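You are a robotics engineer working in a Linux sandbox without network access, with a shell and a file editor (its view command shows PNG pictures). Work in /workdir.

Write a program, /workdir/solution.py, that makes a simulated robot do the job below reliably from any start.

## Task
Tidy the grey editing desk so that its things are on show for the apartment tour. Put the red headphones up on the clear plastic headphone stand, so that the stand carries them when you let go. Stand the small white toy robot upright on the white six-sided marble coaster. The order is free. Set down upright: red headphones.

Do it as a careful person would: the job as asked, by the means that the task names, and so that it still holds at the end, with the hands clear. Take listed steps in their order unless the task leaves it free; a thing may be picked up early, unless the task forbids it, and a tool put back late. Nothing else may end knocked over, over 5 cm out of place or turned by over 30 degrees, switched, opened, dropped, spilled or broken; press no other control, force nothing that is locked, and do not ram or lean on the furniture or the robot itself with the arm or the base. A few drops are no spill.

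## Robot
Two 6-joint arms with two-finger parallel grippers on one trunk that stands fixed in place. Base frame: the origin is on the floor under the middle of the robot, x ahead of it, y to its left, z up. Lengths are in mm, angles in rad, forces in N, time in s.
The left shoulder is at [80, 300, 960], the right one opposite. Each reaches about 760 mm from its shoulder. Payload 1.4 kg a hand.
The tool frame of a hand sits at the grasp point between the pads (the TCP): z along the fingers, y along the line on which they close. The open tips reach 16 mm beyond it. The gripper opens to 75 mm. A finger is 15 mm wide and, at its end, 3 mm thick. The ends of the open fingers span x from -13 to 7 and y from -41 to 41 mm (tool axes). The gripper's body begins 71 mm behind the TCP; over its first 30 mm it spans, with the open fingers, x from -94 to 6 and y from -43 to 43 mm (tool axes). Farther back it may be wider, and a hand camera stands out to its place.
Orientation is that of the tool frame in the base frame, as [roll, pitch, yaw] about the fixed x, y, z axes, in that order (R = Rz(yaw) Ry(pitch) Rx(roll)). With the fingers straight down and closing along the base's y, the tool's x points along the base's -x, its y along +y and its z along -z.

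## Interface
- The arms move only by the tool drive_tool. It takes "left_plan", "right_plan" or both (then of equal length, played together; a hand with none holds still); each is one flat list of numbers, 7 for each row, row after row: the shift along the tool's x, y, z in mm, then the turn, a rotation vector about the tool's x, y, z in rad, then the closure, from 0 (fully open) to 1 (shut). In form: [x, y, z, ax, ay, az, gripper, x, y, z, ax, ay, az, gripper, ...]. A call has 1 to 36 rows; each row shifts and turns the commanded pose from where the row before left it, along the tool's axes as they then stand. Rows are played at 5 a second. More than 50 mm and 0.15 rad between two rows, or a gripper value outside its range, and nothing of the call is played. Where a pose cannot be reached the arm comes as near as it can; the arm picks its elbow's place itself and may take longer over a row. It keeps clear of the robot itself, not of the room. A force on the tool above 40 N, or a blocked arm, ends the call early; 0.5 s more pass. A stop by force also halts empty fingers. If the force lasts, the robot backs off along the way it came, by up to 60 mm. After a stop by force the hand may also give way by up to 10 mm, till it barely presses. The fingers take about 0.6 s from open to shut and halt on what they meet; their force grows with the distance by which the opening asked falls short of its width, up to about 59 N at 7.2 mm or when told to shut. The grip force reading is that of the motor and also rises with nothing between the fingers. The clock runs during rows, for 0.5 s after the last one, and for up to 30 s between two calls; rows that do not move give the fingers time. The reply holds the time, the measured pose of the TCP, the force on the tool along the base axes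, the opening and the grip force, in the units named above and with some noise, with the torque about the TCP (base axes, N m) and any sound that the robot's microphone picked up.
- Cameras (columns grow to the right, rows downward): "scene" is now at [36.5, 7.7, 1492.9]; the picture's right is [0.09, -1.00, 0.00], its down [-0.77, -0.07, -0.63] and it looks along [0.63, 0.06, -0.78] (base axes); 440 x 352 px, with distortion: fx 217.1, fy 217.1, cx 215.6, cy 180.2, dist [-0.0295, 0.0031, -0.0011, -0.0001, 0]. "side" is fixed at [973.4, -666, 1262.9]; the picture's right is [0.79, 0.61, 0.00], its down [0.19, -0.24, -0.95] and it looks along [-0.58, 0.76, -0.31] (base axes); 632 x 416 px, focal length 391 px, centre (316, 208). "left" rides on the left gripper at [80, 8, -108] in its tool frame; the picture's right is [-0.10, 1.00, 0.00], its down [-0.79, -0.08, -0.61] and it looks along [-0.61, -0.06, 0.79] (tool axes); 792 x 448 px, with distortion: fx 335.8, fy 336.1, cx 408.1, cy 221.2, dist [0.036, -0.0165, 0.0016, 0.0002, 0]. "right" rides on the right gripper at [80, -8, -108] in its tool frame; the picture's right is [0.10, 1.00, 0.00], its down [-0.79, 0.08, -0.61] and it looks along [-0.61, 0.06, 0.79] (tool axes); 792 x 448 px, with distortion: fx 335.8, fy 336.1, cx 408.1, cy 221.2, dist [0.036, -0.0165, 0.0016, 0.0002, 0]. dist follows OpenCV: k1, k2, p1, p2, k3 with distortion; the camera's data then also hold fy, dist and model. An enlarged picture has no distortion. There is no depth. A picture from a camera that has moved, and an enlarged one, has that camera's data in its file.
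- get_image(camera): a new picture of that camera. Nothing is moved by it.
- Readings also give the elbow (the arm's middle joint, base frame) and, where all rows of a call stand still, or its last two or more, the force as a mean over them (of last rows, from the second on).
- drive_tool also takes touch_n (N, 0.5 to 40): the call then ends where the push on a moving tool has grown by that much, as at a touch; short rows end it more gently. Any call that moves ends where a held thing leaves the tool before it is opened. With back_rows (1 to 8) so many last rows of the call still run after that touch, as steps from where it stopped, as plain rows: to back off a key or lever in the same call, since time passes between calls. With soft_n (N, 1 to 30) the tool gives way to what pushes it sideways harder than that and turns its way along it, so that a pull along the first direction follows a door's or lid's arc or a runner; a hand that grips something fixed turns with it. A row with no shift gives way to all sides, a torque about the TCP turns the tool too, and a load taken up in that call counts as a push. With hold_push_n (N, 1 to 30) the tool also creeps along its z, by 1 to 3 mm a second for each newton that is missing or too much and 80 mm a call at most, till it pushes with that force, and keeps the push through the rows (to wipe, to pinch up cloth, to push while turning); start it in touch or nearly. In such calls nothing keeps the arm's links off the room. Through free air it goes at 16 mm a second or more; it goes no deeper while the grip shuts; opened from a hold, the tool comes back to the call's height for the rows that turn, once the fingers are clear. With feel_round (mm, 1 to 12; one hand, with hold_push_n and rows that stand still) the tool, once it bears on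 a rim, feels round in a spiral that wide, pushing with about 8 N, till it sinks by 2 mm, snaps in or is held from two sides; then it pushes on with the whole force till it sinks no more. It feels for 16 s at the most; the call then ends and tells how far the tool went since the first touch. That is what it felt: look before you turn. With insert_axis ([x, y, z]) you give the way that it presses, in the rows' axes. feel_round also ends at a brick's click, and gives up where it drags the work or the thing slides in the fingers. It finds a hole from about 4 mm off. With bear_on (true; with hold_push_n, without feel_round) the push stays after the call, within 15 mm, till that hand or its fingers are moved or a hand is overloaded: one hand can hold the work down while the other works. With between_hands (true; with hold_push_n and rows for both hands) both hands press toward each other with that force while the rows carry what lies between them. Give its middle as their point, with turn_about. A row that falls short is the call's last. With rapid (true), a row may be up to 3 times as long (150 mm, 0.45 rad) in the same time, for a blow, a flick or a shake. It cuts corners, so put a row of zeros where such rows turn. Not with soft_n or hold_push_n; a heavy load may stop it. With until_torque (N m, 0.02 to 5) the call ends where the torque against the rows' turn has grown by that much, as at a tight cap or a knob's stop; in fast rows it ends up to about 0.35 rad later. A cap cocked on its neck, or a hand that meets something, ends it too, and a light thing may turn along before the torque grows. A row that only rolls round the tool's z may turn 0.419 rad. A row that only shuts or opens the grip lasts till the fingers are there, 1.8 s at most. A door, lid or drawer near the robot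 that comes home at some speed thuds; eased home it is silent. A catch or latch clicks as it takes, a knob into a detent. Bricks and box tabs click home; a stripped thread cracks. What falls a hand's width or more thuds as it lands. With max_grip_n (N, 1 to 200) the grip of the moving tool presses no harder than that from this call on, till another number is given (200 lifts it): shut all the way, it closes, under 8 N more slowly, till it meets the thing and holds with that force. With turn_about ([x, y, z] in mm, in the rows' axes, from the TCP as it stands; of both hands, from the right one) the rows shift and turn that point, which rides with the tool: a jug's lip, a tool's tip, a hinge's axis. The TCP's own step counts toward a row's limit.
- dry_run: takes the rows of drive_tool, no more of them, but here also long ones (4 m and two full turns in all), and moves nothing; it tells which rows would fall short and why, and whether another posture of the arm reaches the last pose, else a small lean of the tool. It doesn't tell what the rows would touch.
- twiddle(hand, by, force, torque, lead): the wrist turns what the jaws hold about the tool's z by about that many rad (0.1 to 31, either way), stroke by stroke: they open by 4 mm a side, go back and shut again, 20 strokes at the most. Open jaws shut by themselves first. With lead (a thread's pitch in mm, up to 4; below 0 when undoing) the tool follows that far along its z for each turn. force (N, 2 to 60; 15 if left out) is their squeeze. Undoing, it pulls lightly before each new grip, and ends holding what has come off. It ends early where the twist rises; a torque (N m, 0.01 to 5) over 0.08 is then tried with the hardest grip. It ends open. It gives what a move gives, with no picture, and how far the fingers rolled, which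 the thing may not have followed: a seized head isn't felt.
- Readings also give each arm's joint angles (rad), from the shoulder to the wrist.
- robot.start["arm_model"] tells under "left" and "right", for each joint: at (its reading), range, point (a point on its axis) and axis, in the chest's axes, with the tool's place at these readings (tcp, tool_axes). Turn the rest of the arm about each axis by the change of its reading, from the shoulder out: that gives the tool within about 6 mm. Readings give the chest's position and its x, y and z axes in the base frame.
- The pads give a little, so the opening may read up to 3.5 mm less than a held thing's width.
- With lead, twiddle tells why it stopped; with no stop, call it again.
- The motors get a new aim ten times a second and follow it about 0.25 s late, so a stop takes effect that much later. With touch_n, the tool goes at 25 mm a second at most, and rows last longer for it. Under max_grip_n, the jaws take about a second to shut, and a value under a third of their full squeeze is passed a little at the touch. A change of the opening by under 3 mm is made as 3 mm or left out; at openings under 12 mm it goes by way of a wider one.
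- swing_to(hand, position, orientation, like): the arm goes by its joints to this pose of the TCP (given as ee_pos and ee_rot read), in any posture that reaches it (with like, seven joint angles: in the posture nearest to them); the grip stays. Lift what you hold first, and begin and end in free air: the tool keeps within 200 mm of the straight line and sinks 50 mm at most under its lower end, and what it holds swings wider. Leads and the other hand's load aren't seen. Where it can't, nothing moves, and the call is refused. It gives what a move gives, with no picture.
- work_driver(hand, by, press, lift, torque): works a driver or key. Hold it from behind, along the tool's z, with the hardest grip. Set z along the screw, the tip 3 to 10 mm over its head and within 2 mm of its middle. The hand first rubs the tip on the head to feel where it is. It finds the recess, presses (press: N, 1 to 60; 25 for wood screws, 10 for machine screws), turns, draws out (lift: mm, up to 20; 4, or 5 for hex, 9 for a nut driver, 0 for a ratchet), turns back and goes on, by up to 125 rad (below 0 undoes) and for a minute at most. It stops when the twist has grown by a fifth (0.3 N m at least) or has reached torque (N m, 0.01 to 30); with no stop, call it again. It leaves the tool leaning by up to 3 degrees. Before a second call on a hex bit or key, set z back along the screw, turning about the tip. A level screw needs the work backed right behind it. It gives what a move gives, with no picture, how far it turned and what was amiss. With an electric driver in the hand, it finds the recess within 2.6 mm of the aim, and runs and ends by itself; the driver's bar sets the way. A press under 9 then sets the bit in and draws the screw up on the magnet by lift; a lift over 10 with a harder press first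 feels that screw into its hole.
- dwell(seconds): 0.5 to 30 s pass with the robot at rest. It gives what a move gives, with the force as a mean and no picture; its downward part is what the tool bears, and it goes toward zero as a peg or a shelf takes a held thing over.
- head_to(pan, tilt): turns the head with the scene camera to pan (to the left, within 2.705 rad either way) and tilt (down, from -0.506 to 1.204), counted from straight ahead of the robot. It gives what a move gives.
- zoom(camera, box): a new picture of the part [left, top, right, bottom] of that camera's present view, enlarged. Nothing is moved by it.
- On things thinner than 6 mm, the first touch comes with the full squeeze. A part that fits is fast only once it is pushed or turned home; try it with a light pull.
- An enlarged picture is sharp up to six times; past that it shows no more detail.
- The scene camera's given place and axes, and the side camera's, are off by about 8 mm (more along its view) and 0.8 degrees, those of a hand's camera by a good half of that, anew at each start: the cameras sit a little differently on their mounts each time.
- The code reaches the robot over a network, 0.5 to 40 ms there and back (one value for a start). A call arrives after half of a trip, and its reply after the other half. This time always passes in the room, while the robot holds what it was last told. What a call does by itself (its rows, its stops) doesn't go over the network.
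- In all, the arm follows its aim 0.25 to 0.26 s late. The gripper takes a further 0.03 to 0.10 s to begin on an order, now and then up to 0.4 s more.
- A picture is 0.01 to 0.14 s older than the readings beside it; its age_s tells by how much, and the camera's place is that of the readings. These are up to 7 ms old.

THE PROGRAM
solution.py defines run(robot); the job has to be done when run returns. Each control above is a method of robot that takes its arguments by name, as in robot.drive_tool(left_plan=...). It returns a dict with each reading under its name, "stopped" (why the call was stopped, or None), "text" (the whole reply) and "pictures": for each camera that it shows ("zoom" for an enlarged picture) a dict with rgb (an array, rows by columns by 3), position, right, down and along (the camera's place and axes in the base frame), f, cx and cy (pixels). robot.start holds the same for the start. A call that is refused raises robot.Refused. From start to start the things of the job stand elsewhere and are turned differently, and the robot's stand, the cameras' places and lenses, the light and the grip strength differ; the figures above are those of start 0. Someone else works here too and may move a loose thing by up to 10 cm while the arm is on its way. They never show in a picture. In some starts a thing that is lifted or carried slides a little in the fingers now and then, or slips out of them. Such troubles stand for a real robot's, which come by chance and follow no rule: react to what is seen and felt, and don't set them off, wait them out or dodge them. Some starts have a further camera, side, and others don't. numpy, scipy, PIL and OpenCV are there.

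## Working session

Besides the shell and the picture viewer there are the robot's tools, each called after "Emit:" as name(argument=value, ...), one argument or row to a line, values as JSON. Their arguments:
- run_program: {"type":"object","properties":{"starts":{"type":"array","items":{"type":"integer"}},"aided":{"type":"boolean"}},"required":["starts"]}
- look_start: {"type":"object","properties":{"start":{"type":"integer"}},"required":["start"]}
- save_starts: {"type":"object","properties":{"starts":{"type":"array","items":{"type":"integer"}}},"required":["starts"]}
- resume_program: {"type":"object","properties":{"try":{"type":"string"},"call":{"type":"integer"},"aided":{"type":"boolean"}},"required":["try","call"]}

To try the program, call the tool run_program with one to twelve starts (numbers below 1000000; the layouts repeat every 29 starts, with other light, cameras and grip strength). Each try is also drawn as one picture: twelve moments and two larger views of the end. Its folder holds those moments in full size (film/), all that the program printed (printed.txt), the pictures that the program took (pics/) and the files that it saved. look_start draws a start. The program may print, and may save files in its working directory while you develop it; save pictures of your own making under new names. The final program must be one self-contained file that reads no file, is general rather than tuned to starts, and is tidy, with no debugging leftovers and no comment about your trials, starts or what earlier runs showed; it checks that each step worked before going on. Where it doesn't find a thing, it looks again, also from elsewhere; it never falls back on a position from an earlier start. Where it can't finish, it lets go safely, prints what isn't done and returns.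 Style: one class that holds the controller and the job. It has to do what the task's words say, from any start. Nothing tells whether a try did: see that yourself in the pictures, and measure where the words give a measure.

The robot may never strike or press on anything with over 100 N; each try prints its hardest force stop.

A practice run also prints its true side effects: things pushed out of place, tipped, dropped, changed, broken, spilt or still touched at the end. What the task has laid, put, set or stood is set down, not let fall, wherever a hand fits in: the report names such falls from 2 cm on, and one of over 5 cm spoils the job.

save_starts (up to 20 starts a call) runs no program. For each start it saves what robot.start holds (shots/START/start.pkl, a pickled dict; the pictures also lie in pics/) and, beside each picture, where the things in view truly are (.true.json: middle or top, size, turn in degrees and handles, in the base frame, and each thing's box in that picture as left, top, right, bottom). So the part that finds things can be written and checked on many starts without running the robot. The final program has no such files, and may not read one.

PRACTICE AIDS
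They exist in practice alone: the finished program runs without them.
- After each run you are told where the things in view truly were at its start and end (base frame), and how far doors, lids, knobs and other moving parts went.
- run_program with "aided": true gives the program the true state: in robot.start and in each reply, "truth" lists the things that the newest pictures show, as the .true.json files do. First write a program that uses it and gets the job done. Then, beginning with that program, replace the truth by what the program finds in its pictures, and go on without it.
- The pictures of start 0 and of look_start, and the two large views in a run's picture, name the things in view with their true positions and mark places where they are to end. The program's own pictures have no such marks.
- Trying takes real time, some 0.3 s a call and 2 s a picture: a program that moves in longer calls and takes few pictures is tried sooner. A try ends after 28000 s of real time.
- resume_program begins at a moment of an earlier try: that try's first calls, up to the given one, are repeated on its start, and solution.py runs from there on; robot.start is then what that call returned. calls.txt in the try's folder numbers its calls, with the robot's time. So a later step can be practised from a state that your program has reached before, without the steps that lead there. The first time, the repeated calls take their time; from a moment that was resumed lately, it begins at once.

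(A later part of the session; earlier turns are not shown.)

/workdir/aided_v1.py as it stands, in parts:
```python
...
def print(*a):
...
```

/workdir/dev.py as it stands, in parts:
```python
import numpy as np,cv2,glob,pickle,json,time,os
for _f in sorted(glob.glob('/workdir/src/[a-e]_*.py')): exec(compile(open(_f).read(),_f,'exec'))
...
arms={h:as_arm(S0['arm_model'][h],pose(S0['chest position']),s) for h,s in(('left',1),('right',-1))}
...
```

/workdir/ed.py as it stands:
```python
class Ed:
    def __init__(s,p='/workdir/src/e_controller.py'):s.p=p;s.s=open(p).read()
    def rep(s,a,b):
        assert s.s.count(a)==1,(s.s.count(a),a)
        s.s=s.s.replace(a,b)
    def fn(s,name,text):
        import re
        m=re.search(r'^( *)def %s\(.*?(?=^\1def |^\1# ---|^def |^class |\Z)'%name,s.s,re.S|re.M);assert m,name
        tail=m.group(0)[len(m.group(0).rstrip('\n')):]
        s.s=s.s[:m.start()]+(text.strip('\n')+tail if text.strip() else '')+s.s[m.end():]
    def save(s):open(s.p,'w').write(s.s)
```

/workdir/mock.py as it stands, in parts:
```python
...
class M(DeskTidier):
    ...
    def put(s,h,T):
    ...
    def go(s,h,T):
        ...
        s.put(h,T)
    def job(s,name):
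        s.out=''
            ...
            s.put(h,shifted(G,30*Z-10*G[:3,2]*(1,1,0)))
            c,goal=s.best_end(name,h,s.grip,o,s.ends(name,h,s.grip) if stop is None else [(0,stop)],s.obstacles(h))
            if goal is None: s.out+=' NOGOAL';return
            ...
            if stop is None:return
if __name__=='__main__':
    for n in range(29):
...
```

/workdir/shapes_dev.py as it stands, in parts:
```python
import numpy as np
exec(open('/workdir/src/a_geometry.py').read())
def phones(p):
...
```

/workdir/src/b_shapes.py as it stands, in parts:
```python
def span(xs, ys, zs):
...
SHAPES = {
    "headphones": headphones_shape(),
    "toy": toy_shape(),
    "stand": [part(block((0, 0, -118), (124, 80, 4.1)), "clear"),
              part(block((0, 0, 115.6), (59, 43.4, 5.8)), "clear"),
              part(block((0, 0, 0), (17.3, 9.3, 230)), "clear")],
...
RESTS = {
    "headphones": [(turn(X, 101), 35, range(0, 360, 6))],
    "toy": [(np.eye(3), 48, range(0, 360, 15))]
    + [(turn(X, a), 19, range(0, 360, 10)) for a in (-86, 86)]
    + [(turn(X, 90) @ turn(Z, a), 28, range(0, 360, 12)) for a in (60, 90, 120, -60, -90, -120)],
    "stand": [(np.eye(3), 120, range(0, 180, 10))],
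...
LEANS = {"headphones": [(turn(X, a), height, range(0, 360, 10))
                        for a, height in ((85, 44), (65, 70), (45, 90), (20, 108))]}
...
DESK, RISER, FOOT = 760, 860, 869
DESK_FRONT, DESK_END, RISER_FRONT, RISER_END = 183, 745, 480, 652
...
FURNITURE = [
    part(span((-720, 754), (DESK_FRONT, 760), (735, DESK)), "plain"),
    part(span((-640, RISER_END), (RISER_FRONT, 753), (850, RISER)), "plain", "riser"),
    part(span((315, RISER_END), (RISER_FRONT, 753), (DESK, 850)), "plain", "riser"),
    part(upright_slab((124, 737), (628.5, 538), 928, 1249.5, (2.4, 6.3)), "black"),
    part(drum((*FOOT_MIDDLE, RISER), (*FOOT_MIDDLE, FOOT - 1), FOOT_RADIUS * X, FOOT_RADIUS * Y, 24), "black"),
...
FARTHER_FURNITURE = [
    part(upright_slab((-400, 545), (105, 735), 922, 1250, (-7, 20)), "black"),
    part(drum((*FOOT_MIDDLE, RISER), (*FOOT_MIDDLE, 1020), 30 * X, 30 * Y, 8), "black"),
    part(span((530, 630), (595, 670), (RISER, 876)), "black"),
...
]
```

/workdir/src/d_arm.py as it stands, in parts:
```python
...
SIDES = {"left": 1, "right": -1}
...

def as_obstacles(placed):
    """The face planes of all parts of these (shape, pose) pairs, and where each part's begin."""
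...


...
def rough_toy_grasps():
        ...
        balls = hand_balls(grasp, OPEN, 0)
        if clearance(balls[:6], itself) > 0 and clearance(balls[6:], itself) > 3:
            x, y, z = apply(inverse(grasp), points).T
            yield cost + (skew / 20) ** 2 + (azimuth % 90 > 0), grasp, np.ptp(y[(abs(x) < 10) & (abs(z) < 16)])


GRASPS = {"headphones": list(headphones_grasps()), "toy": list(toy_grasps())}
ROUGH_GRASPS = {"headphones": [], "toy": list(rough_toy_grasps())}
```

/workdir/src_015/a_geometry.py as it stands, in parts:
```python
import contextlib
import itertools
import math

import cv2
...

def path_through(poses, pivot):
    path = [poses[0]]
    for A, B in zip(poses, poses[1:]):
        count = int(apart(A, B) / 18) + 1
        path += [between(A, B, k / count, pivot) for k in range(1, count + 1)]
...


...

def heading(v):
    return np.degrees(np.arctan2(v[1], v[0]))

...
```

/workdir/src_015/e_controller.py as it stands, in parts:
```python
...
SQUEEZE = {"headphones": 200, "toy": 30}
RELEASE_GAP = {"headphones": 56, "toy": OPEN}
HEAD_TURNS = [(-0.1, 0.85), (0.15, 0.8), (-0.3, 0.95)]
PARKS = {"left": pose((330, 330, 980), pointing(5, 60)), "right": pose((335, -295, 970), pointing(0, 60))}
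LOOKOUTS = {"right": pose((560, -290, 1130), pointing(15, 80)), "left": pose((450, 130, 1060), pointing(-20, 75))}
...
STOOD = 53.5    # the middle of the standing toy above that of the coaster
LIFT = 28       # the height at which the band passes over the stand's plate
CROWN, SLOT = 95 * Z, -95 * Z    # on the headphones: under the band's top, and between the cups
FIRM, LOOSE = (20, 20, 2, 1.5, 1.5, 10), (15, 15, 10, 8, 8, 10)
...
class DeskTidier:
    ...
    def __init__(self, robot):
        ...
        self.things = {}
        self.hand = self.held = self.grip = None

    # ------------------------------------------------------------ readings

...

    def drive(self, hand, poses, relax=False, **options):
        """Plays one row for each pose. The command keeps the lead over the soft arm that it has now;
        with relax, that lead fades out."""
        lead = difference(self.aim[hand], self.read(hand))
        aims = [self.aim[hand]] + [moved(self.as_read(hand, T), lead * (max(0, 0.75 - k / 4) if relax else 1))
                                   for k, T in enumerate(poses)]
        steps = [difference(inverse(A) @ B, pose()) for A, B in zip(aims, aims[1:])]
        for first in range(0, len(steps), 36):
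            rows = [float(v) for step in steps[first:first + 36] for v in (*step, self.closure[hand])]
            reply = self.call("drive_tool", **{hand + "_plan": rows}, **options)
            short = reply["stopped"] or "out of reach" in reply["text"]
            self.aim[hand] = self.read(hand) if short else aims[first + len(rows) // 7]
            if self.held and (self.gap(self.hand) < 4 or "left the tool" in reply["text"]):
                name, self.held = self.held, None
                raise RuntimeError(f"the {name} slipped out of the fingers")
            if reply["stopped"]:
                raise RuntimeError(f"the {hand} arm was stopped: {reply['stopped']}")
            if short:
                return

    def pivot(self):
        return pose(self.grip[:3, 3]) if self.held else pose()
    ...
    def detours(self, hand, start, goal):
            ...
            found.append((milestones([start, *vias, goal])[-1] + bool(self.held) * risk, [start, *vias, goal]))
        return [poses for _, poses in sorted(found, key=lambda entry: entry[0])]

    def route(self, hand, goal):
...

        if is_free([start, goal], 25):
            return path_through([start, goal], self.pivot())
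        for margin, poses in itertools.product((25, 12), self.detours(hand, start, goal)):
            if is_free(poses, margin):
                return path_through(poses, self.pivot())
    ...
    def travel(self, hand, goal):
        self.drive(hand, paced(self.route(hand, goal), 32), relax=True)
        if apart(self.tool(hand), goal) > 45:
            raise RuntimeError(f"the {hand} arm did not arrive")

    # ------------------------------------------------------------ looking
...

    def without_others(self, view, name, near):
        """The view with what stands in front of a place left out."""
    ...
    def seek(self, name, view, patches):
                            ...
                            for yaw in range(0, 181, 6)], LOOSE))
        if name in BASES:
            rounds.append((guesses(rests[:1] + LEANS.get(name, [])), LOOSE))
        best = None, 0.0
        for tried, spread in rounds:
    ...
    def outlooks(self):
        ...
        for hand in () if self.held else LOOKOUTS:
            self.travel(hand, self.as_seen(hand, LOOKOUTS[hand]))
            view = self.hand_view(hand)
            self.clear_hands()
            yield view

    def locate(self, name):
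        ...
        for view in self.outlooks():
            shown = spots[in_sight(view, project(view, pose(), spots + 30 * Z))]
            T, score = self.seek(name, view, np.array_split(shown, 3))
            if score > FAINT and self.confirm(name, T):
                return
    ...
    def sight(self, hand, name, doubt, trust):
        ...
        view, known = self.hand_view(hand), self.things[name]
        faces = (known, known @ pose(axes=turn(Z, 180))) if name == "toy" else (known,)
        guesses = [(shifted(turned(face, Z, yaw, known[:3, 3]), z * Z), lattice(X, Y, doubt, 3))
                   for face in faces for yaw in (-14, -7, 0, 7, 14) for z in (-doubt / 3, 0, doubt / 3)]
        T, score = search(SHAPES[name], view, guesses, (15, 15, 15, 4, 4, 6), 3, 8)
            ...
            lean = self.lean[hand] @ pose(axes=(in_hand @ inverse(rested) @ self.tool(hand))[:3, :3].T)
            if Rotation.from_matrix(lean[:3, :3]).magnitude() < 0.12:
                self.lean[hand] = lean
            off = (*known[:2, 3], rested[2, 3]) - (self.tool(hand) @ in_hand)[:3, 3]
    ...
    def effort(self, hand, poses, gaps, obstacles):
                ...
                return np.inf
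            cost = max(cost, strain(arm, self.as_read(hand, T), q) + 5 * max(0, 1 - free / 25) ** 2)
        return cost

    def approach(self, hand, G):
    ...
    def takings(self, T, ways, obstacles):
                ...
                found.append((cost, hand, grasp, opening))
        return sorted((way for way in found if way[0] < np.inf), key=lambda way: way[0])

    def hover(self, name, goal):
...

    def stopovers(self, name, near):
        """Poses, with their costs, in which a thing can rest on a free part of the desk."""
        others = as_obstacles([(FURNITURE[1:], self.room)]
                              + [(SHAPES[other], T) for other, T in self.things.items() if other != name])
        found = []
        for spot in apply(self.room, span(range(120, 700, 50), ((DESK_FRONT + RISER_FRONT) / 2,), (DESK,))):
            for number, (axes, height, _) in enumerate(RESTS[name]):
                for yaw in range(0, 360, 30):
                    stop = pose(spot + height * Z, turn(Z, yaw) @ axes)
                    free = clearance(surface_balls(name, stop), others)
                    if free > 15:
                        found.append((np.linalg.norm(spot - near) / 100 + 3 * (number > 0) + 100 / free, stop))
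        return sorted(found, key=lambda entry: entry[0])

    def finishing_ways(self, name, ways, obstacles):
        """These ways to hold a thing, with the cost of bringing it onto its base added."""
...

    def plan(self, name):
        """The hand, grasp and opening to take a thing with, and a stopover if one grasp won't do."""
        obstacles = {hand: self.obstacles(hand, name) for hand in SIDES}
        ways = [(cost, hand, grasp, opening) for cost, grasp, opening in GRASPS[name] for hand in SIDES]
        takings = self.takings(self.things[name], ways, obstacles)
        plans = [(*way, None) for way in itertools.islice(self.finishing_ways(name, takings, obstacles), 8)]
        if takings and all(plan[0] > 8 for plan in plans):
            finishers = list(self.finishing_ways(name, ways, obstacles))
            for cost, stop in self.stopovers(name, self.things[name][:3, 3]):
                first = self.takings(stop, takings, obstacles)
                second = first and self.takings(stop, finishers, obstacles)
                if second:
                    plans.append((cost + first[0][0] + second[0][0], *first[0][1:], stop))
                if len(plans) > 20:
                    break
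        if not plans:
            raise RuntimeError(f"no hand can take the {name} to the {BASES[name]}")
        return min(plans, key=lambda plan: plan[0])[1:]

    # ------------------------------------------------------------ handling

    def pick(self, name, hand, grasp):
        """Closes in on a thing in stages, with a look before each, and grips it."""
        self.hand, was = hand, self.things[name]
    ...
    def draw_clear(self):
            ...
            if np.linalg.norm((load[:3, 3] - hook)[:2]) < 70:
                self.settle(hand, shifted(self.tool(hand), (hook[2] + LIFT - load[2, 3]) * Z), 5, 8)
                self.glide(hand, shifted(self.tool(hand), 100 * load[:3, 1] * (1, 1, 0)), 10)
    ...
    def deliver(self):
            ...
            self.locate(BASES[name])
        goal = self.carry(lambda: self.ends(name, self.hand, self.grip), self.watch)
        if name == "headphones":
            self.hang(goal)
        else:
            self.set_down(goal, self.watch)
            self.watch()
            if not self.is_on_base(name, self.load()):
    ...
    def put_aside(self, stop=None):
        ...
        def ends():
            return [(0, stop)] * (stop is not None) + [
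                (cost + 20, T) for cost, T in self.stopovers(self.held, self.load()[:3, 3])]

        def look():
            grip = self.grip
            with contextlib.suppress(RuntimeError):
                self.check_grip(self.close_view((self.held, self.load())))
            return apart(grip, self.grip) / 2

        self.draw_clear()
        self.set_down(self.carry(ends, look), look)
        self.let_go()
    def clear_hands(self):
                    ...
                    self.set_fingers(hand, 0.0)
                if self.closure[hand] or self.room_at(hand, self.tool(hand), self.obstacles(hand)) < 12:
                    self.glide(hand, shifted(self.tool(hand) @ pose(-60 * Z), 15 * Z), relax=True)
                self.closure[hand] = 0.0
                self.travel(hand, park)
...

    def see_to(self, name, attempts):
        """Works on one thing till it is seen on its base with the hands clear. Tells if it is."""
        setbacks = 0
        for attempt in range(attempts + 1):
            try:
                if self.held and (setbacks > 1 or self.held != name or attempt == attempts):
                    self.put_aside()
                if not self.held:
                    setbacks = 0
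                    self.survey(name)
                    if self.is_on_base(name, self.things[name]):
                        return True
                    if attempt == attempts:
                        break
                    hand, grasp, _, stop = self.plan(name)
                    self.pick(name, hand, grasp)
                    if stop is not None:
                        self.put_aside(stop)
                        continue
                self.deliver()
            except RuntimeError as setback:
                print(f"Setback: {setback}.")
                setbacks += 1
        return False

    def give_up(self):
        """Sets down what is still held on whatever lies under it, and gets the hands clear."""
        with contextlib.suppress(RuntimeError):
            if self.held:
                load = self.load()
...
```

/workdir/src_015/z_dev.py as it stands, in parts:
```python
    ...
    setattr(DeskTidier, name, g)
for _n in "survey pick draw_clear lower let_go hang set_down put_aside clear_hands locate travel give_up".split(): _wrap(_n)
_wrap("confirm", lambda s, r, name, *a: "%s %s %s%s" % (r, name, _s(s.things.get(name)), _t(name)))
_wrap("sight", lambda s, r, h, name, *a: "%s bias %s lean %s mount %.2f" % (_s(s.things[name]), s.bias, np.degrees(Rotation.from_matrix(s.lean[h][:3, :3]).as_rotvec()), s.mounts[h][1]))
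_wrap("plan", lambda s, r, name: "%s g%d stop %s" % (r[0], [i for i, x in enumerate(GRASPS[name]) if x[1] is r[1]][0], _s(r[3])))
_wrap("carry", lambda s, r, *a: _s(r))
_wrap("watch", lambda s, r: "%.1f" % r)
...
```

```bash
cd /workdir && cat > e1.py <<'E'
from ed import Ed
e=Ed()
e.rep('LIFT = 28       # the height at which the band passes over the stand\'s plate\n','LIFTS = 28, 55, 85    # the heights at which the band may pass over the stand\'s plate\n')
e.rep('''        self.hand = self.held = self.grip = None
''','''        self.hand = self.held = self.grip = None
        self.meant, self.mishaps = pose(), []
''')
e.fn('drive','''
    def drive(self, hand, poses, relax=False, **options):
        """Plays a row for each pose. The command keeps the lead over the soft arm that it has now;
        with relax, that lead fades out."""
        aims, lead = [self.aim[hand]], difference(self.aim[hand], self.read(hand))
        for k, T in enumerate(poses):
            aim = moved(self.as_read(hand, T), lead * (max(0, 0.75 - k / 4) if relax else 1))
            aims += path_through([aims[-1], within_reach(self.arms[hand], aim)], spacing=38)[1:]
        steps = [difference(inverse(A) @ B, pose()) for A, B in zip(aims, aims[1:])]
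        for first in range(0, len(steps), 36):
            rows = [float(v) for step in steps[first:first + 36] for v in (*step, self.closure[hand])]
            reply = self.call("drive_tool", **{hand + "_plan": rows}, **options)
            short = re.search(r"out of reach.*?row (\\d+)", reply["text"])
            played = int(short[1]) if short else len(rows) // 7
            self.aim[hand] = self.read(hand) if reply["stopped"] else aims[first + played]
            if self.held and (self.gap(self.hand) < 4 or "left the tool" in reply["text"]):
                name, self.held = self.held, None
                raise RuntimeError(f"the {name} slipped out of the fingers")
            if reply["stopped"] or played < len(rows) // 7:
                raise RuntimeError(f"the {hand} arm was stopped: {reply['stopped'] or 'out of reach'}")
''')
e.fn('obstacles','''
    def placed(self, *without):
        return [(SHAPES[name], T) for name, T in self.things.items() if name not in without]

    def obstacles(self, hand, without=None):
        other = [part(p, "plain") for p, in self.arm_parts(next(h for h in SIDES if h != hand))]
        return as_obstacles(self.placed(without) + [(FURNITURE + FARTHER_FURNITURE, self.room), (other, pose())])
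''')
e.rep('''        for margin, poses in itertools.product((25, 12), self.detours(hand, start, goal)):
''','''        for margin, poses in itertools.product((25, 12), self.detours(hand, start, goal) if last > -3 else ()):
''')
e.rep('''        if is_free([start, goal], 25):
''','''        if last > -3 and is_free([start, goal], 25):
''')
e.rep('''        if apart(self.tool(hand), goal) > 45:
            raise''','''        if apart(self.tool(hand), goal) > 45:
            self.aim[hand] = self.read(hand)
            raise''')
e.fn('without_others','''
    def without_others(self, view, name, near=None):
        """The view with the other things left out; if a place is given, only those in front of it."""
        placed = {**self.things, **({self.held: self.load()} if self.held else {})}
        eye = view["camera"][:3, 3]
        for other in set(BASES) & set(placed) - {name}:
            if near is None or np.linalg.norm(placed[other][:3, 3] - eye) < np.linalg.norm(near - eye) + 60:
                view = covered(view, SHAPES[other], placed[other], view["f"] / 250)
        return view
''')
e.rep('''        if name in BASES:
            rounds.append((guesses(rests[:1] + LEANS.get(name, [])), LOOSE))
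''','''        if name in LEANS:
            rounds.append((guesses(rests[:1] + LEANS[name]), LOOSE))
''')
e.rep('''            self.travel(hand, self.as_seen(hand, LOOKOUTS[hand]))
            view = self.hand_view(hand)
            self.clear_hands()
            yield view
''','''            with contextlib.suppress(RuntimeError):
                self.travel(hand, self.as_seen(hand, LOOKOUTS[hand]))
                view = self.hand_view(hand)
                self.clear_hands()
                yield view
''')
e.rep('''            shown = spots[in_sight(view, project(view, pose(), spots + 30 * Z))]
            T, score = self.seek(name, view, np.array_split(shown, 3))
''','''            shown = spots[in_sight(view, project(view, pose(), spots + 30 * Z))]
            T, score = self.seek(name, self.without_others(view, name), np.array_split(shown, 3))
''')
e.rep('''            if Rotation.from_matrix(lean[:3, :3]).magnitude() < 0.12:
''','''            is_steady = rested[2, :3] @ RESTS[name][0][0][2] > 0.99
            if is_steady and Rotation.from_matrix(lean[:3, :3]).magnitude() < 0.12:
''')
e.rep('''            cost = max(cost, strain(arm, self.as_read(hand, T), q) + 5 * max(0, 1 - free / 25) ** 2)
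        return cost
''','''            cost = max(cost, strain(arm, self.as_read(hand, T), q) + 5 * max(0, 1 - free / 25) ** 2)
        return cost + 3 * sum(any(apart(T, mishap) < 30 for T in poses) for mishap in self.mishaps)
''')
e.fn('hover','''
    def hangings(self, hand):
        """Ends on the stand: the headphones go in facing the head camera, and then down. Close to
        something else they go in higher, and turn or shift away from it before they go down."""
        hook = self.things["stand"][:3, 3] + HUNG * Z
        facing = heading(hook - self.scene["camera"][:3, 3]) + 90 - 15 * SIDES[hand]
        others = as_obstacles(self.placed("headphones", "stand") + [(FURNITURE[1:], self.room)])

        @functools.lru_cache(None)
        def stage(yaw, back, lift):
            T = pose(hook, turn(Z, facing + yaw)) @ pose((0, back, lift))
            return T, clearance(surface_balls("headphones", T), others)

        for yaw, lift, twist, shift in itertools.product(range(-36, 37, 6), LIFTS, range(-36, 37, 12), (0, 10, -10)):
            poses, rooms = zip(*(stage(yaw, back, lift) for back in (105, 50, 0)),
                               *(stage(yaw + twist, shift, height) for height in (lift, 0)))
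            if min(rooms) > 4:
                cost = (yaw / 12) ** 2 + (lift - LIFTS[0]) / 30 + abs(twist) / 12 + abs(shift) / 6
                yield cost + 12 * max(0, 1 - min(rooms) / 20) ** 2, poses

    def standings(self, hand):
        """Ends on the coaster; those off its middle or a little aslant are for a hand that barely reaches."""
        middle = self.things["coaster"][:3, 3]
        inward = turn(Z, heading(self.arms[hand]["points"][0] - middle))
        insets = [(0, 0, 0), (8, 0, 0), (16, 0, 0), (8, 14, 0), (8, -14, 0)] @ inward.T
        for yaw, tip in itertools.product(range(0, 360, 10), (0 * X, X, -X, Y, -Y)):
            axes = turn(Z, yaw) @ turn(tip, 5)
            for inset in insets:
                goal = pose(middle + STOOD * Z + inset, axes)
                yield np.linalg.norm(inset) / 10 + 5 * tip.any(), (shifted(goal, 40 * Z), goal)
''')
e.fn('ends','''
    def ends(self, name, hand):
        """The ways to end on a thing's base, best first: each a cost and the thing's last poses."""
        return cheapest_first(self.hangings(hand) if name == "headphones" else self.standings(hand))
''')
e.fn('best_end','''
    def best_end(self, name, hand, grasp, opening, ends, obstacles):
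        """The least cost and its poses among these ends for a thing that is held by this grasp."""
        best = np.inf, None
        for cost, poses in ends:
            if cost >= best[0]:
                break
            tools = [T @ grasp for T in (poses[-1], *poses[:-1])]
            gaps = [RELEASE_GAP[name]] + [opening] * len(poses[1:]) + [RELEASE_GAP[name]]
            cost += self.effort(hand, tools + [tools[0] @ pose(-75 * Z)], gaps, obstacles)
            if cost < best[0] and name == "headphones":
                cost += 12 * self.hidden(name, hand, poses[len(poses) // 2], grasp) ** 2
            if cost < best[0] and clearance(surface_balls(name, poses[0]), obstacles) > 12:
                best = cost, poses
        return best

    def hidden(self, name, hand, T, grasp):
        """The share of a thing at T that the arm which holds it hides from the head camera."""
        q = solve(self.arms[hand], self.as_read(hand, T @ grasp), 0)
        balls = arm_balls(self.arms[hand], q, T @ grasp, 30)
        return hidden_share(self.scene["camera"][:3, 3], apply(T, SURFACES[name]), balls)
''')
e.fn('stopovers','''
    def stopovers(self, name, near):
        """The ways to end on a free part of the desk, best first."""
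        others, found = as_obstacles(self.placed(name) + [(FURNITURE[1:], self.room)]), []
        for spot in apply(self.room, span(range(130, 700, 70), ((DESK_FRONT + RISER_FRONT) / 2,), (DESK,))):
            for (number, (axes, height, _)), yaw in itertools.product(enumerate(RESTS[name]), range(0, 360, 30)):
                stop = pose(spot + height * Z, turn(Z, yaw) @ axes)
                free = clearance(surface_balls(name, stop), others)
                if free > 15:
                    cost = np.linalg.norm(spot - near) / 100 + 3 * min(number, 1) + 3 * (number > 2) + 100 / free
                    found.append((cost, (shifted(stop, 40 * Z), stop)))
        return cheapest_first(found)
''')
e.fn('finishing_ways','''
    def finishing_ways(self, name, ways, ends, obstacles):
        """These ways to hold a thing, with the cost of bringing it onto its base added."""
        for cost, hand, grasp, opening in ways:
            cost += self.best_end(name, hand, grasp, opening, ends[hand], obstacles[hand])[0]
            if cost < np.inf:
                yield cost, hand, grasp, opening
''')
e.fn('plan','''
    def plan(self, name):
        """The hand, grasp and opening to take a thing with, and a stopover if one grasp won't do."""
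        T, obstacles = self.things[name], {hand: self.obstacles(hand, name) for hand in SIDES}
        ends = {hand: self.ends(name, hand) for hand in SIDES}
        square, rough = ([(cost, hand, grasp, opening) for cost, grasp, opening in grasps[name] for hand in SIDES]
                         for grasps in (GRASPS, ROUGH_GRASPS))
        takings = self.takings(T, square, obstacles)
        plans = [(*way, None) for way in itertools.islice(self.finishing_ways(name, takings, ends, obstacles), 8)]
        if all(plan[0] > 12 for plan in plans):
            takings = takings[:8] + self.takings(T, rough, obstacles)[:8]
            finishers = takings and list(self.finishing_ways(name, square, ends, obstacles))
            for cost, end in self.stopovers(name, T[:3, 3]) if finishers else ():
                first = self.takings(end[-1], takings, obstacles)
                if first:
                    second = self.takings(end[-1], finishers, obstacles)
                    plans.append((cost + first[0][0] + (second[0][0] if second else 100), *first[0][1:], end))
                if sum(plan[0] < 100 for plan in plans) > 20:
                    break
        if not plans:
            raise RuntimeError(f"no hand can take the {name} to the {BASES[name]}")
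        return cheapest_first(plans)[0][1:]
''')
e.rep('''        return sorted((way for way in found if way[0] < np.inf), key=lambda way: way[0])
''','''        return cheapest_first(way for way in found if way[0] < np.inf)
''')
e.rep('''        return [poses for _, poses in sorted(found, key=lambda entry: entry[0])]
''','''        return [poses for _, poses in cheapest_first(found)]
''')
e.fn('pick','''
    def pick(self, name, hand, grasp, opening):
        """Closes in on a thing in stages, with a look before each, and grips it."""
        self.hand, was = hand, self.things[name]
        self.meant = was @ grasp
        self.travel(hand, self.approach(hand, self.meant)[0])
        still, score = fit(SHAPES[name], was, self.close_view((name, was)), FIRM)
        unmoved = score > FAINT and np.linalg.norm((still - was)[:3, 3]) < 8
        for stage, doubt, trust, tolerance in ((1, 54, 54 if unmoved else 20, 8), (2, 15, 15, 4), (3, 12, 10, 2.5)):
            stayed = self.sight(hand, name, doubt, trust)
            self.meant = min((self.things[name] @ face @ grasp for face in FACES[name]),
                             key=lambda G: apart(G, self.meant))
            poses = self.approach(hand, self.meant)
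            if not stayed and (stage == 3 or self.effort(hand, poses, [OPEN] * 4, self.obstacles(hand, name)) > 20):
                raise RuntimeError(f"the {name} has been moved")
            left = self.settle(hand, poses[stage], tolerance)
        if left > 7:
            raise RuntimeError(f"the hand does not get to the {name}")
        self.set_fingers(hand, 1.0, max_grip_n=SQUEEZE[name])
        if not 0.65 * opening < self.gap(hand) < opening + 10:
            raise RuntimeError(f"the fingers missed the {name}")
        self.held, self.grip = name, inverse(self.tool(hand)) @ self.things.pop(name)
''')
e.rep('''        faces = (known, known @ pose(axes=turn(Z, 180))) if name == "toy" else (known,)
        guesses = [(shifted(turned(face, Z, yaw, known[:3, 3]), z * Z), lattice(X, Y, doubt, 3))
                   for face in faces for yaw''','''        guesses = [(shifted(turned(known @ face, Z, yaw, known[:3, 3]), z * Z), lattice(X, Y, doubt, 3))
                   for face in FACES[name] for yaw''')
e.rep('''RELEASE_GAP = {"headphones": 56, "toy": OPEN}
''','''RELEASE_GAP = {"headphones": 56, "toy": OPEN}
FACES = {"headphones": [pose()], "toy": [pose(), pose(axes=turn(Z, 180))]}    # turns that look much alike
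''')
e.rep('(hook[2] + LIFT - load[2, 3]) * Z), 5, 8)','(hook[2] + LIFTS[-1] - load[2, 3]) * Z), 8, 10)')
e.fn('carry','''
    def come_down(self):
        """Brings what was taken from the riser straight out and then low over the desk, if there is room."""
        hand, load, obstacles = self.hand, self.load(), self.obstacles(self.hand)
        depth = apply(inverse(self.room), load[:3, 3])[1] - RISER_FRONT
        out = shifted(self.tool(hand), -(depth + 90) * self.room[:3, 1])
        low = shifted(out, (DESK + 32 - surface_balls(self.held, load)[:, 2].min()) * Z)
        path = path_through([self.tool(hand), out, low], self.pivot())
        free = list(itertools.takewhile(lambda T: self.room_at(hand, T, obstacles) > 12, path[1:]))
        if depth > 0 and len(free) > 0.75 * len(path):
            self.drive(hand, paced([path[0], *free], 28))

    def carry(self, ends, look):
        """Takes the held thing to where the best of some ends begins, looking on the way. Gives that end."""
        hand = self.hand
        look()
        self.come_down()
        for _ in range(6):
            grasp = inverse(self.grip)
            _, end = self.best_end(self.held, hand, grasp, self.gap(hand), ends(), self.obstacles(hand))
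            if end is None:
                raise RuntimeError(f"the {self.held} can't be put there as it is held")
            self.meant = end[-1] @ grasp
            path = self.route(hand, end[0] @ grasp)
            for leg in np.array_split(path[1:], len(path) // 10 + 1):
                self.drive(hand, paced([self.tool(hand), *leg], 28))
                if look() > 15:
                    break
            else:
                return end
        raise RuntimeError(f"the {self.held} or the place for it keeps shifting")
''')
e.fn('hang','''
    def hang(self, end):
        """Slides the slot between the cups over the stand's post and lowers the band on its plate."""
        def drift():
            return self.things["stand"][:3, 3] + HUNG * Z - (*inside[:2, 3], goal[2, 3])

        *_, inside, above, goal = end
        stages = [inside @ pose(back * Y) for back in (70, 45, 25, 12, 3)]
        for stage in (above, shifted(goal, LIFTS[0] * Z)):
            stages += [stage] * (apart(stage, stages[-1]) > 5)
        for number, stage in enumerate(stages):
            for _ in range(7):
                self.glide(self.hand, shifted(stage, drift()) @ inverse(self.grip), 12)
                self.watch()
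                if np.linalg.norm(drift()) > 20:
                    raise RuntimeError("the stand has moved")
                slot, crown = apply(inverse(shifted(stage, drift())) @ self.load(), [SLOT, CROWN])
                if abs(slot[0]) < (3 if 0 < number < 4 else 6) and np.abs(crown - CROWN).max() < 8:
                    break
            else:
                raise RuntimeError("the headphones don't line up with the stand")
        self.lower(goal[2, 3] + drift()[2])
        self.watch()
        if not self.is_on_base("headphones", self.load()):
            raise RuntimeError("the band does not lie on the stand")
''')
e.fn('set_down','''
    def set_down(self, end, look):
        for _ in range(4):
            left = self.settle(self.hand, shifted(end[-1], 18 * Z) @ inverse(self.grip), 5, 12)
            if look() < 6:
                break
        if left > 15:
            raise RuntimeError(f"the {self.held} does not get to its place")
        self.lower(end[-1][2, 3])
''')
e.rep('''        goal = self.carry(lambda: self.ends(name, self.hand, self.grip), self.watch)
        if name == "headphones":
            self.hang(goal)
        else:
            self.set_down(goal, self.watch)
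''','''        end = self.carry(lambda: self.ends(name, self.hand), self.watch)
        if name == "headphones":
            self.hang(end)
        else:
            self.set_down(end, self.watch)
''')
e.rep('''            return [(0, stop)] * (stop is not None) + [
                (cost + 20, T) for cost, T in self.stopovers(self.held, self.load()[:3, 3])]
''','''            others = self.stopovers(self.held, self.load()[:3, 3])
            return [(0, stop)] * bool(stop) + [(cost + 20, end) for cost, end in others]
''')
e.rep('''                if self.closure[hand] or self.room_at(hand, self.tool(hand), self.obstacles(hand)) < 12:
                    self.glide(hand, shifted(self.tool(hand) @ pose(-60 * Z), 15 * Z), relax=True)
''','''                back = shifted(self.tool(hand) @ pose(-60 * Z), 15 * Z)
                here, there = (self.room_at(hand, T, self.obstacles(hand)) for T in (self.tool(hand), back))
                if (self.closure[hand] or here < 12) and there > min(here, 12):
                    self.glide(hand, back, relax=True)
''')
e.fn('see_to','''
    def see_to(self, name, attempts):
        """Works on one thing till it is seen on its base with the hands clear. Tells if it is."""
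        setbacks, picked_at = [], 0
        for attempt in range(attempts + 1):
            try:
                if self.held and (len(setbacks) > picked_at + 1 or self.held != name or attempt == attempts):
                    self.put_aside()
                if not self.held:
                    self.survey(name)
                    if self.is_on_base(name, self.things[name]):
                        return True
                    if attempt == attempts:
                        break
                    *way, stop = self.plan(name)
                    self.pick(name, *way)
                    picked_at = len(setbacks)
                    if stop:
                        self.put_aside(stop)
                        continue
                self.deliver()
            except RuntimeError as setback:
                print(f"Setback: {setback}.")
                setbacks.append(str(setback))
                self.mishaps.append(self.meant)
                if setbacks[-3:] == setbacks[-1:] * 3:
                    break
        return False
''')
e.save()
a=Ed('/workdir/src/a_geometry.py')
a.rep('''def path_through(poses, pivot):''','''def path_through(poses, pivot=np.eye(4), spacing=18):''')
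a.rep('int(apart(A, B) / 18) + 1','int(apart(A, B) / spacing) + 1')
a.rep('''def heading(v):''','''def cheapest_first(entries):
    return sorted(entries, key=lambda entry: entry[0])


def heading(v):''')
a.save()
d=Ed('/workdir/src/d_arm.py')
d.rep('''        if clearance(balls[:6], itself) > 0 and clearance(balls[6:], itself) > 3:
            x, y, z = apply(inverse(grasp), points).T
            yield cost + (skew / 20) ** 2 + (azimuth % 90 > 0), grasp, np.ptp(y[(abs(x) < 10) & (abs(z) < 16)])
''','''        x, y, z = apply(inverse(grasp), points).T
        taken = y[(abs(x) < 10) & (abs(z) < 16)]
        if abs(taken).max() < 33 and clearance(balls[:6], itself) > 0 and clearance(balls[6:], itself) > 3:
            yield cost + (skew / 20) ** 2 + (azimuth % 90 > 0), grasp, np.ptp(taken)
''')
d.save()
h=Ed('/workdir/src/head.txt')
h.rep('import itertools\nimport math\n','import functools\nimport itertools\nimport math\nimport re\n');h.save()
E
python e1.py && sed -i 's/^import numpy as np,cv2,glob/import re,functools,contextlib,itertools,math\nimport numpy as np,cv2,glob/' dev.py && head -12 src/a_geometry.py && cat src/head.txt && python - <<'E'
import re
s=open('/workdir/mock.py').read()
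a=s.index("    def job(");b=s.index("if __name__")
s=s[:a]+'''    def drive(s,h,poses,*a,**k):s.put(h,poses[-1]);s.out+=' down%d'%s.load()[2,3]
    def job(s,name):
        s.out=''
        for rnd in range(4):
            t=time.time();h,g,o,stop=s.plan(name)
            s.out+=' %s %s %s%.1fs'%(h,gname(name,g),'STOP ' if stop is not None else '',time.time()-t)
            G=s.things[name]@g;s.go(h,s.approach(h,G)[0]);s.hand,s.held,s.grip=h,name,inverse(g);s.things.pop(name)
            s.reading[h+'_finger_gap']=o
            s.put(h,shifted(G,30*Z-10*G[:3,2]*(1,1,0)));s.come_down()
            c,end=s.best_end(name,h,g,o,s.ends(name,h) if stop is None else [(0,stop)],s.obstacles(h))
            if end is None: s.out+=' NOGOAL';return
            B=s.things[BASES[name]][:3,3];goal=end[-1]
            s.out+=' cost %.1f az %d off %d tilt %d'%(c,heading((goal@g)[:3,2]),np.linalg.norm((goal[:3,3]-B)[:2]),tilt(goal))
            if len(end)>2:s.out+=' yaw %d>%d lift %d'%(heading(end[0][:3,0]),heading(goal[:3,0]),end[0][2,3]-goal[2,3]+.5)
            s.go(h,end[0]@g);s.held=None;s.things[name]=goal;s.reading[h+'_finger_gap']=75
            s.put(h,goal@g@pose(-75*Z));s.go(h,s.as_seen(h,PARKS[h]))
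            if stop is None:return
        s.out+=' !! loops'
def gname(name,g):return ([ 'g%d'%i for i,x in enumerate(GRASPS[name]) if x[1] is g]+['r%d'%i for i,x in enumerate(ROUGH_GRASPS[name]) if x[1] is g])[0]
'''+s[b:]
open('/workdir/mock.py','w').write(s)
z=open('/workdir/src/z_dev.py').read()
z=z.replace('''"%s g%d stop %s" % (r[0], [i for i, x in enumerate(GRASPS[name]) if x[1] is r[1]][0], _s(r[3])))''','''"%s g%d stop %s" % (r[0], [i for i, x in enumerate(GRASPS[name] + ROUGH_GRASPS[name]) if x[1] is r[1]][0], _s(r[3] and r[3][-1])))''')
z=z.replace('''_wrap("carry", lambda s, r, *a: _s(r))''','''_wrap("carry", lambda s, r, *a: _s(r[0]) + " > " + _s(r[-1]))''').replace("survey pick draw_clear","survey pick come_down draw_clear")
open('/workdir/src/z_dev.py','w').write(z)
E
export OMP_NUM_THREADS=1 OPENBLAS_NUM_THREADS=1; time python mock.py
```

```text
Traceback (most recent call last):
  File "/workdir/e1.py", line 367, in <module>
    h.rep('import itertools\nimport math\n','import functools\nimport itertools\nimport math\nimport re\n');h.save()
    ~~~~~^^^^^^^^^^^^^^^^^^^^^^^^^^^^^^^^^^^^^^^^^^^^^^^^^^^^^^^^^^^^^^^^^^^^^^^^^^^^^^^^^^^^^^^^^^^^^^^^^^
  File "/workdir/ed.py", line 4, in rep
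    assert s.s.count(a)==1,(s.s.count(a),a)
           ^^^^^^^^^^^^^^^
AssertionError: (0, 'import itertools\nimport math\n')
Traceback (most recent call last):
  File "/workdir/mock.py", line 47, in <module>
    try:m.job(name)
        ~~~~~^^^^^^
  File "/workdir/mock.py", line 30, in job
    t=time.time();h,g,o,stop=s.plan(name)
                             ~~~~~~^^^^^^
  File "/workdir/src/e_controller.py", line 475, in plan
    ends = {hand: self.ends(name, hand) for hand in SIDES}
                  ~~~~~~~~~^^^^^^^^^^^^
  File "/workdir/src/e_controller.py", line 430, in ends
    return cheapest_first(self.hangings(hand) if name == "headphones" else self.standings(hand))
  File "/workdir/src/a_geometry.py", line 84, in cheapest_first
    return sorted(entries, key=lambda entry: entry[0])
  File "/workdir/src/e_controller.py", line 405, in hangings
    @functools.lru_cache(None)
     ^^^^^^^^^
NameError: name 'functools' is not defined. Did you forget to import 'functools'?

real	0m0.752s
user	0m0.582s
sys	0m0.084s
```

```bash
cd /workdir && sed -i 's/^import itertools$/import functools\nimport itertools/; s/^import math$/import math\nimport re/' src/a_geometry.py && head -12 src/a_geometry.py && python - <<'E'
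import re
s=open('/workdir/mock.py').read()
a=s.index("    def job(");b=s.index("if __name__")
s=s[:a]+'''    def drive(s,h,poses,*a,**k):s.put(h,poses[-1]);s.out+=' down%d'%s.load()[2,3]
    def job(s,name):
        s.out=''
        for rnd in range(4):
            t=time.time();h,g,o,stop=s.plan(name)
            s.out+=' %s %s %s%.1fs'%(h,gname(name,g),'STOP ' if stop is not None else '',time.time()-t)
            G=s.things[name]@g;s.go(h,s.approach(h,G)[0]);s.hand,s.held,s.grip=h,name,inverse(g);s.things.pop(name)
            s.reading[h+'_finger_gap']=o
            s.put(h,shifted(G,30*Z-10*G[:3,2]*(1,1,0)));s.come_down()
            c,end=s.best_end(name,h,g,o,s.ends(name,h) if stop is None else [(0,stop)],s.obstacles(h))
            if end is None: s.out+=' NOGOAL';return
            B=s.things[BASES[name]][:3,3];goal=end[-1]
            s.out+=' cost %.1f az %d off %d tilt %d'%(c,heading((goal@g)[:3,2]),np.linalg.norm((goal[:3,3]-B)[:2]),tilt(goal))
            if len(end)>2:s.out+=' yaw %d>%d lift %d'%(heading(end[0][:3,0]),heading(goal[:3,0]),end[0][2,3]-goal[2,3]+.5)
            s.go(h,end[0]@g);s.held=None;s.things[name]=goal;s.reading[h+'_finger_gap']=75
            s.put(h,goal@g@pose(-75*Z));s.go(h,s.as_seen(h,PARKS[h]))
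            if stop is None:return
        s.out+=' !! loops'
def gname(name,g):return ([ 'g%d'%i for i,x in enumerate(GRASPS[name]) if x[1] is g]+['r%d'%i for i,x in enumerate(ROUGH_GRASPS[name]) if x[1] is g])[0]
'''+s[b:]
open('/workdir/mock.py','w').write(s)
z=open('/workdir/src/z_dev.py').read()
z=z.replace('''"%s g%d stop %s" % (r[0], [i for i, x in enumerate(GRASPS[name]) if x[1] is r[1]][0], _s(r[3])))''','''"%s g%d stop %s" % (r[0], [i for i, x in enumerate(GRASPS[name] + ROUGH_GRASPS[name]) if x[1] is r[1]][0], _s(r[3] and r[3][-1])))''')
z=z.replace('''_wrap("carry", lambda s, r, *a: _s(r))''','''_wrap("carry", lambda s, r, *a: _s(r[0]) + " > " + _s(r[-1]))''').replace("survey pick draw_clear","survey pick come_down draw_clear")
open('/workdir/src/z_dev.py','w').write(z)
E
export OMP_NUM_THREADS=1 OPENBLAS_NUM_THREADS=1; time python mock.py
```

```text
import contextlib
import functools
import itertools
import math
import re

import cv2
import numpy as np
from scipy.spatial import ConvexHull
from scipy.spatial.transform import Rotation

X, Y, Z = np.eye(3)
0 hea  right g0 1.0s | 237/237 0.0s cost 1.6 az -2 off 0 tilt 0 yaw 87>87 lift 28 | 486/486 0.1s top 933 | 281/281 0.0s
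0 toy  left g4 0.1s | 257/257 0.0s down839 cost 2.5 az -30 off 15 tilt 0 | 203/203 0.0s top 858 | 495/494 0.2s
1 hea  right g0 0.9s | 262/262 0.0s cost 0.8 az -4 off 0 tilt 0 yaw 85>85 lift 28 | 484/484 0.1s top 933 | 280/280 0.0s
1 toy  left g0 0.1s | 271/271 0.0s down839 cost 0.0 az -40 off 0 tilt 0 | 167/167 0.0s top 858 | 418/418 0.0s
2 hea  right g0 1.0s | 237/237 0.0s cost 2.7 az -8 off 0 tilt 0 yaw 81>81 lift 28 | 479/479 0.1s top 933 | 329/329 0.0s
2 toy  left g0 0.1s | 258/258 0.0s down839 cost 0.0 az -30 off 0 tilt 0 | 166/166 0.0s top 858 | 462/462 0.0s
3 hea  right g0 0.7s | 217/217 0.0s cost 1.0 az -9 off 0 tilt 0 yaw 80>80 lift 28 | 479/478 0.2s top 933 | 371/371 0.0s
3 toy  left g4 0.1s | 307/307 0.0s down839 cost 1.1 az -40 off 0 tilt 0 | 211/211 0.0s top 858 | 549/549 0.0s
4 hea  right g0 0.9s | 262/262 0.0s cost 1.0 az -14 off 0 tilt 0 yaw 75>75 lift 28 | 473/473 0.1s top 933 | 279/279 0.0s
4 toy  left g0 0.1s | 271/271 0.0s down839 cost 0.0 az -30 off 0 tilt 0 | 155/155 0.0s top 858 | 449/449 0.0s
5 hea  right g3 0.6s | 265/265 0.0s cost 0.9 az 1 off 0 tilt 0 yaw 86>86 lift 28 | 486/485 0.3s top 933 | 383/383 0.0s
5 toy  left g2 0.1s | 317/317 0.0s down839 cost 0.0 az -40 off 0 tilt 0 | 167/167 0.0s top 858 | 486/486 0.0s
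6 hea  right g0 1.2s | 237/237 0.0s cost 3.6 az -14 off 9 tilt 0 yaw 75>75 lift 28 | 473/473 0.1s top 933 | 280/280 0.0s
6 toy  left g0 0.1s | 258/258 0.0s down839 cost 0.0 az -30 off 0 tilt 0 | 169/169 0.0s top 858 | 469/469 0.0s
7 hea  right g0 0.9s | 237/237 0.0s cost 2.2 az 6 off 0 tilt 0 yaw 96>96 lift 28 | 499/499 0.3s top 933 | 335/335 0.0s
7 toy  left g0 0.1s | 258/258 0.0s down839 cost 0.0 az -40 off 0 tilt 0 | 167/167 0.0s top 858 | 457/457 0.0s
8 hea  right g0 1.1s | 237/237 0.0s cost 2.0 az -5 off 0 tilt 0 yaw 84>84 lift 28 | 482/482 0.1s top 933 | 280/280 0.0s
8 toy  left g0 0.1s | 258/258 0.0s down839 cost 0.0 az -30 off 0 tilt 0 | 143/143 0.0s top 858 | 445/445 0.0s
9 hea  right g0 1.3s | 237/237 0.0s cost 3.7 az -29 off 0 tilt 0 yaw 84>60 lift 28 | 483/483 0.1s top 933 | 290/290 0.0s
9 toy  left g0 0.1s | 258/258 0.0s down839 cost 0.0 az -40 off 0 tilt 0 | 167/167 0.0s top 858 | 463/463 0.0s
10 hea  right g0 1.3s | 237/237 0.0s cost 3.6 az 12 off 0 tilt 0 yaw 90>102 lift 28 | 492/491 0.3s top 933 | 356/356 0.0s
10 toy  left g0 0.1s | 258/258 0.0s down839 cost 0.0 az -40 off 0 tilt 0 | 167/167 0.0s top 858 | 455/455 0.0s
11 hea  right g0 0.8s | 262/262 0.0s cost 1.7 az -10 off 0 tilt 0 yaw 79>79 lift 28 | 477/477 0.1s top 933 | 321/321 0.0s
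11 toy  left g0 0.1s | 271/271 0.0s down839 cost 0.0 az -40 off 0 tilt 0 | 181/181 0.0s top 858 | 466/466 0.0s
12 hea  right g0 0.9s | 237/237 0.0s cost 1.2 az 4 off 0 tilt 0 yaw 94>94 lift 28 | 496/496 0.3s top 933 | 354/354 0.0s
12 toy  left g0 0.1s | 258/258 0.0s down839 cost 0.0 az -40 off 0 tilt 0 | 167/167 0.0s top 858 | 460/460 0.0s
13 hea  right g0 1.0s | 237/237 0.0s cost 1.2 az -11 off 0 tilt 0 yaw 78>78 lift 28 | 476/476 0.1s top 933 | 287/287 0.0s
13 toy  left g0 0.1s | 258/258 0.0s down839 cost 0.0 az -40 off 0 tilt 0 | 168/168 0.0s top 858 | 467/467 0.0s
14 hea  right g0 1.3s | 237/237 0.0s cost 2.8 az 10 off 0 tilt 0 yaw 88>100 lift 28 | 488/488 0.1s top 933 | 293/293 0.0s
14 toy  left g2 0.1s | 257/257 0.0s down839 cost 2.4 az -40 off 0 tilt 0 | 196/194 0.2s top 858 | 483/483 0.2s
15 hea  right g0 0.8s | 262/262 0.0s cost 2.2 az 2 off 0 tilt 0 yaw 92>92 lift 28 | 493/493 0.1s top 933 | 328/328 0.0s
15 toy  left g0 0.1s | 271/271 0.0s down839 cost 0.3 az -30 off 0 tilt 0 | 185/185 0.0s top 858 | 478/478 0.0s
16 hea  right g0 0.8s | 237/237 0.0s cost 1.9 az 12 off 0 tilt 0 yaw 102>102 lift 28 | 508/508 0.1s top 933 | 364/364 0.0s
16 toy  left g0 0.1s | 258/258 0.0s down839 cost 0.0 az -30 off 0 tilt 0 | 141/141 0.0s top 858 | 441/441 0.0s
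17 hea  right g0 0.9s | 217/217 0.0s cost 1.7 az -3 off 0 tilt 0 yaw 86>86 lift 28 | 485/485 0.3s top 933 | 340/340 0.0s
17 toy  left g0 0.1s | 308/308 0.0s down839 cost 0.2 az -40 off 0 tilt 0 | 177/177 0.0s top 858 | 516/516 0.0s
18 hea  right g0 1.1s | 237/237 0.0s cost 2.5 az 14 off 0 tilt 0 yaw 92>104 lift 28 | 494/494 0.1s top 933 | 307/307 0.0s
18 toy  left g0 0.1s | 258/258 0.0s down839 cost 0.0 az -40 off 0 tilt 0 | 167/167 0.0s top 858 | 447/447 0.0s
19 hea  right g3 0.9s | 222/222 0.0s cost 2.0 az 1 off 0 tilt 0 yaw 86>86 lift 28 | 486/486 0.1s top 933 | 365/365 0.0s
19 toy  left g4 0.2s | 307/307 0.0s down839 cost 10.7 az -40 off 16 tilt 4 | 180/180 0.0s top 858 | 523/523 0.0s
20 hea  right g3 0.8s | 222/222 0.0s cost 0.8 az 0 off 0 tilt 0 yaw 85>85 lift 28 | 484/484 0.3s top 933 | 388/388 0.0s
20 toy  left g4 0.1s | 307/307 0.0s down839 cost 2.2 az -40 off 8 tilt 0 | 189/189 0.0s top 858 | 534/534 0.0s
21 hea  right g0 0.9s | 217/217 0.0s cost 2.9 az -13 off 0 tilt 0 yaw 76>76 lift 28 | 474/473 0.2s top 933 | 294/294 0.0s
21 toy  left g0 0.1s | 308/308 0.0s down839 cost 0.0 az -40 off 0 tilt 0 | 167/167 0.0s top 858 | 487/487 0.0s
22 hea  right g0 0.7s | 244/244 0.0s cost 1.3 az -2 off 0 tilt 0 yaw 87>87 lift 28 | 486/486 0.1s top 933 | 342/342 0.0s
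22 toy  left g4 0.1s | 317/317 0.0s down839 cost 0.8 az -30 off 0 tilt 0 | 169/169 0.0s top 858 | 509/509 0.0s
23 hea  right g0 0.8s | 262/262 0.0s cost 2.5 az -1 off 0 tilt 0 yaw 88>88 lift 28 | 488/488 0.1s top 933 | 318/316 0.2s
23 toy  left g0 0.1s | 271/271 0.0s down839 cost 0.0 az -20 off 0 tilt 0 | 150/150 0.0s top 858 | 445/445 0.0s
24 hea  right g0 0.8s | 262/262 0.0s cost 3.6 az 17 off 0 tilt 0 yaw 95>107 lift 28 | 497/497 0.1s top 933 | 349/349 0.0s
24 toy  left g0 0.1s | 271/271 0.0s down839 cost 0.0 az -30 off 0 tilt 0 | 156/156 0.0s top 858 | 449/449 0.0s
25 hea  right g3 0.7s | 222/222 0.0s cost 1.8 az 7 off 0 tilt 0 yaw 93>93 lift 28 | 495/494 0.3s top 933 | 411/411 0.0s
25 toy  left g0 0.1s | 308/308 0.0s down839 cost 0.1 az -40 off 0 tilt 0 | 171/171 0.0s top 858 | 511/511 0.0s
26 hea  right g0 1.0s | 237/237 0.0s cost 0.8 az -16 off 0 tilt 0 yaw 73>73 lift 28 | 471/471 0.1s top 933 | 280/280 0.0s
26 toy  left g0 0.1s | 258/258 0.0s down839 cost 0.0 az -40 off 0 tilt 0 | 189/189 0.0s top 858 | 489/489 0.0s
27 hea  right g3 1.2s | 249/249 0.0s cost 12.3 az -35 off 10 tilt 0 yaw 85>49 lift 85 | 484/484 0.1s top 990 | 370/370 0.0s
27 toy  left g0 0.1s | 258/258 0.0s down839 cost 0.0 az -40 off 0 tilt 0 | 188/188 0.0s top 858 | 486/486 0.0s
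28 hea  right g3 1.0s | 249/249 0.0s cost 2.9 az 4 off 0 tilt 0 yaw 89>89 lift 28 | 490/489 0.2s top 933 | 397/397 0.0s
28 toy  left g0 0.1s | 258/258 0.0s down839 cost 0.0 az -40 off 0 tilt 0 | 186/186 0.0s top 858 | 486/486 0.0s
real	0m47.297s
user	0m47.175s
sys	0m0.079s
```

```bash
cd /workdir && export OMP_NUM_THREADS=1 OPENBLAS_NUM_THREADS=1 && cat > t9.py <<'E'
from mock import *
for n in (6,7,9,10,14,16,18,24,25,28,23,2):
    m=M(n);S=m.things['stand'];hook=S[:3,3]+HUNG*Z
    others=as_obstacles(m.placed('headphones','stand')+[(FURNITURE[1:],m.room)])
    print(n,apply(inverse(m.room),hook)[:2],hook[:2],' '.join('%d:%d/%d'%(y,clearance(surface_balls('headphones',pose(hook,turn(Z,y))),others),min(clearance(surface_balls('headphones',pose(hook,turn(Z,y))@pose((0,b,28))),others) for b in(50,105))) for y in range(54,121,6)))
E
python t9.py
```

```text
6 [685.2 290.6] [ 690. -279.] 54:74/52 60:70/52 66:66/55 72:65/58 78:63/65 84:60/67 90:59/71 96:58/74 102:57/80 108:56/80 114:56/79 120:57/76
7 [646.3 391.7] [ 734. -180.] 54:12/25 60:12/28 66:12/32 72:12/35 78:12/40 84:13/45 90:18/52 96:20/52 102:23/52 108:25/52 114:29/52 120:33/52
9 [686.6 333. ] [ 721. -250.] 54:42/52 60:45/52 66:48/52 72:52/52 78:57/52 84:59/52 90:59/52 96:57/53 102:55/58 108:55/62 114:55/65 120:56/67
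10 [705.  341.5] [ 740. -257.] 54:39/51 60:40/54 66:40/62 72:44/62 78:50/61 84:49/62 90:46/62 96:45/62 102:44/65 108:43/67 114:44/64 120:45/62
14 [608.1 265.9] [ 618. -242.] 54:47/52 60:47/55 66:48/57 72:49/59 78:51/59 84:49/64 90:48/65 96:47/68 102:47/73 108:47/75 114:47/77 120:48/82
16 [667.5 398.8] [ 754. -190.] 54:9/20 60:10/22 66:7/25 72:7/29 78:7/34 84:9/40 90:11/46 96:13/52 102:16/54 108:18/55 114:22/57 120:26/59
18 [642.1 336.6] [ 692. -216.] 54:40/52 60:41/52 66:45/52 72:49/52 78:51/52 84:48/52 90:46/52 96:45/52 102:45/52 108:44/52 114:43/52 120:43/52
24 [653.4 329.5] [ 730. -194.] 54:46/52 60:48/52 66:50/52 72:48/52 78:48/52 84:48/52 90:49/55 96:50/56 102:51/59 108:52/60 114:51/65 120:50/66
25 [698.6 396. ] [ 809. -249.] 54:15/21 60:17/24 66:12/28 72:12/32 78:12/37 84:12/40 90:16/49 96:16/55 102:19/57 108:21/59 114:25/65 120:29/65
28 [717.7 419.3] [ 804. -211.] 54:15/7 60:13/10 66:11/12 72:10/17 78:10/18 84:12/21 90:12/25 96:12/32 102:12/37 108:11/42 114:10/48 120:11/54
23 [709.9 258.8] [ 720. -284.] 54:52/83 60:51/91 66:51/91 72:49/86 78:46/81 84:44/79 90:41/77 96:40/71 102:39/67 108:39/64 114:39/62 120:40/58
2 [688.7 373.4] [ 751. -223.] 54:18/38 60:13/40 66:16/40 72:21/43 78:26/52 84:27/52 90:34/52 96:38/52 102:41/59 108:44/63 114:47/67 120:51/71
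```

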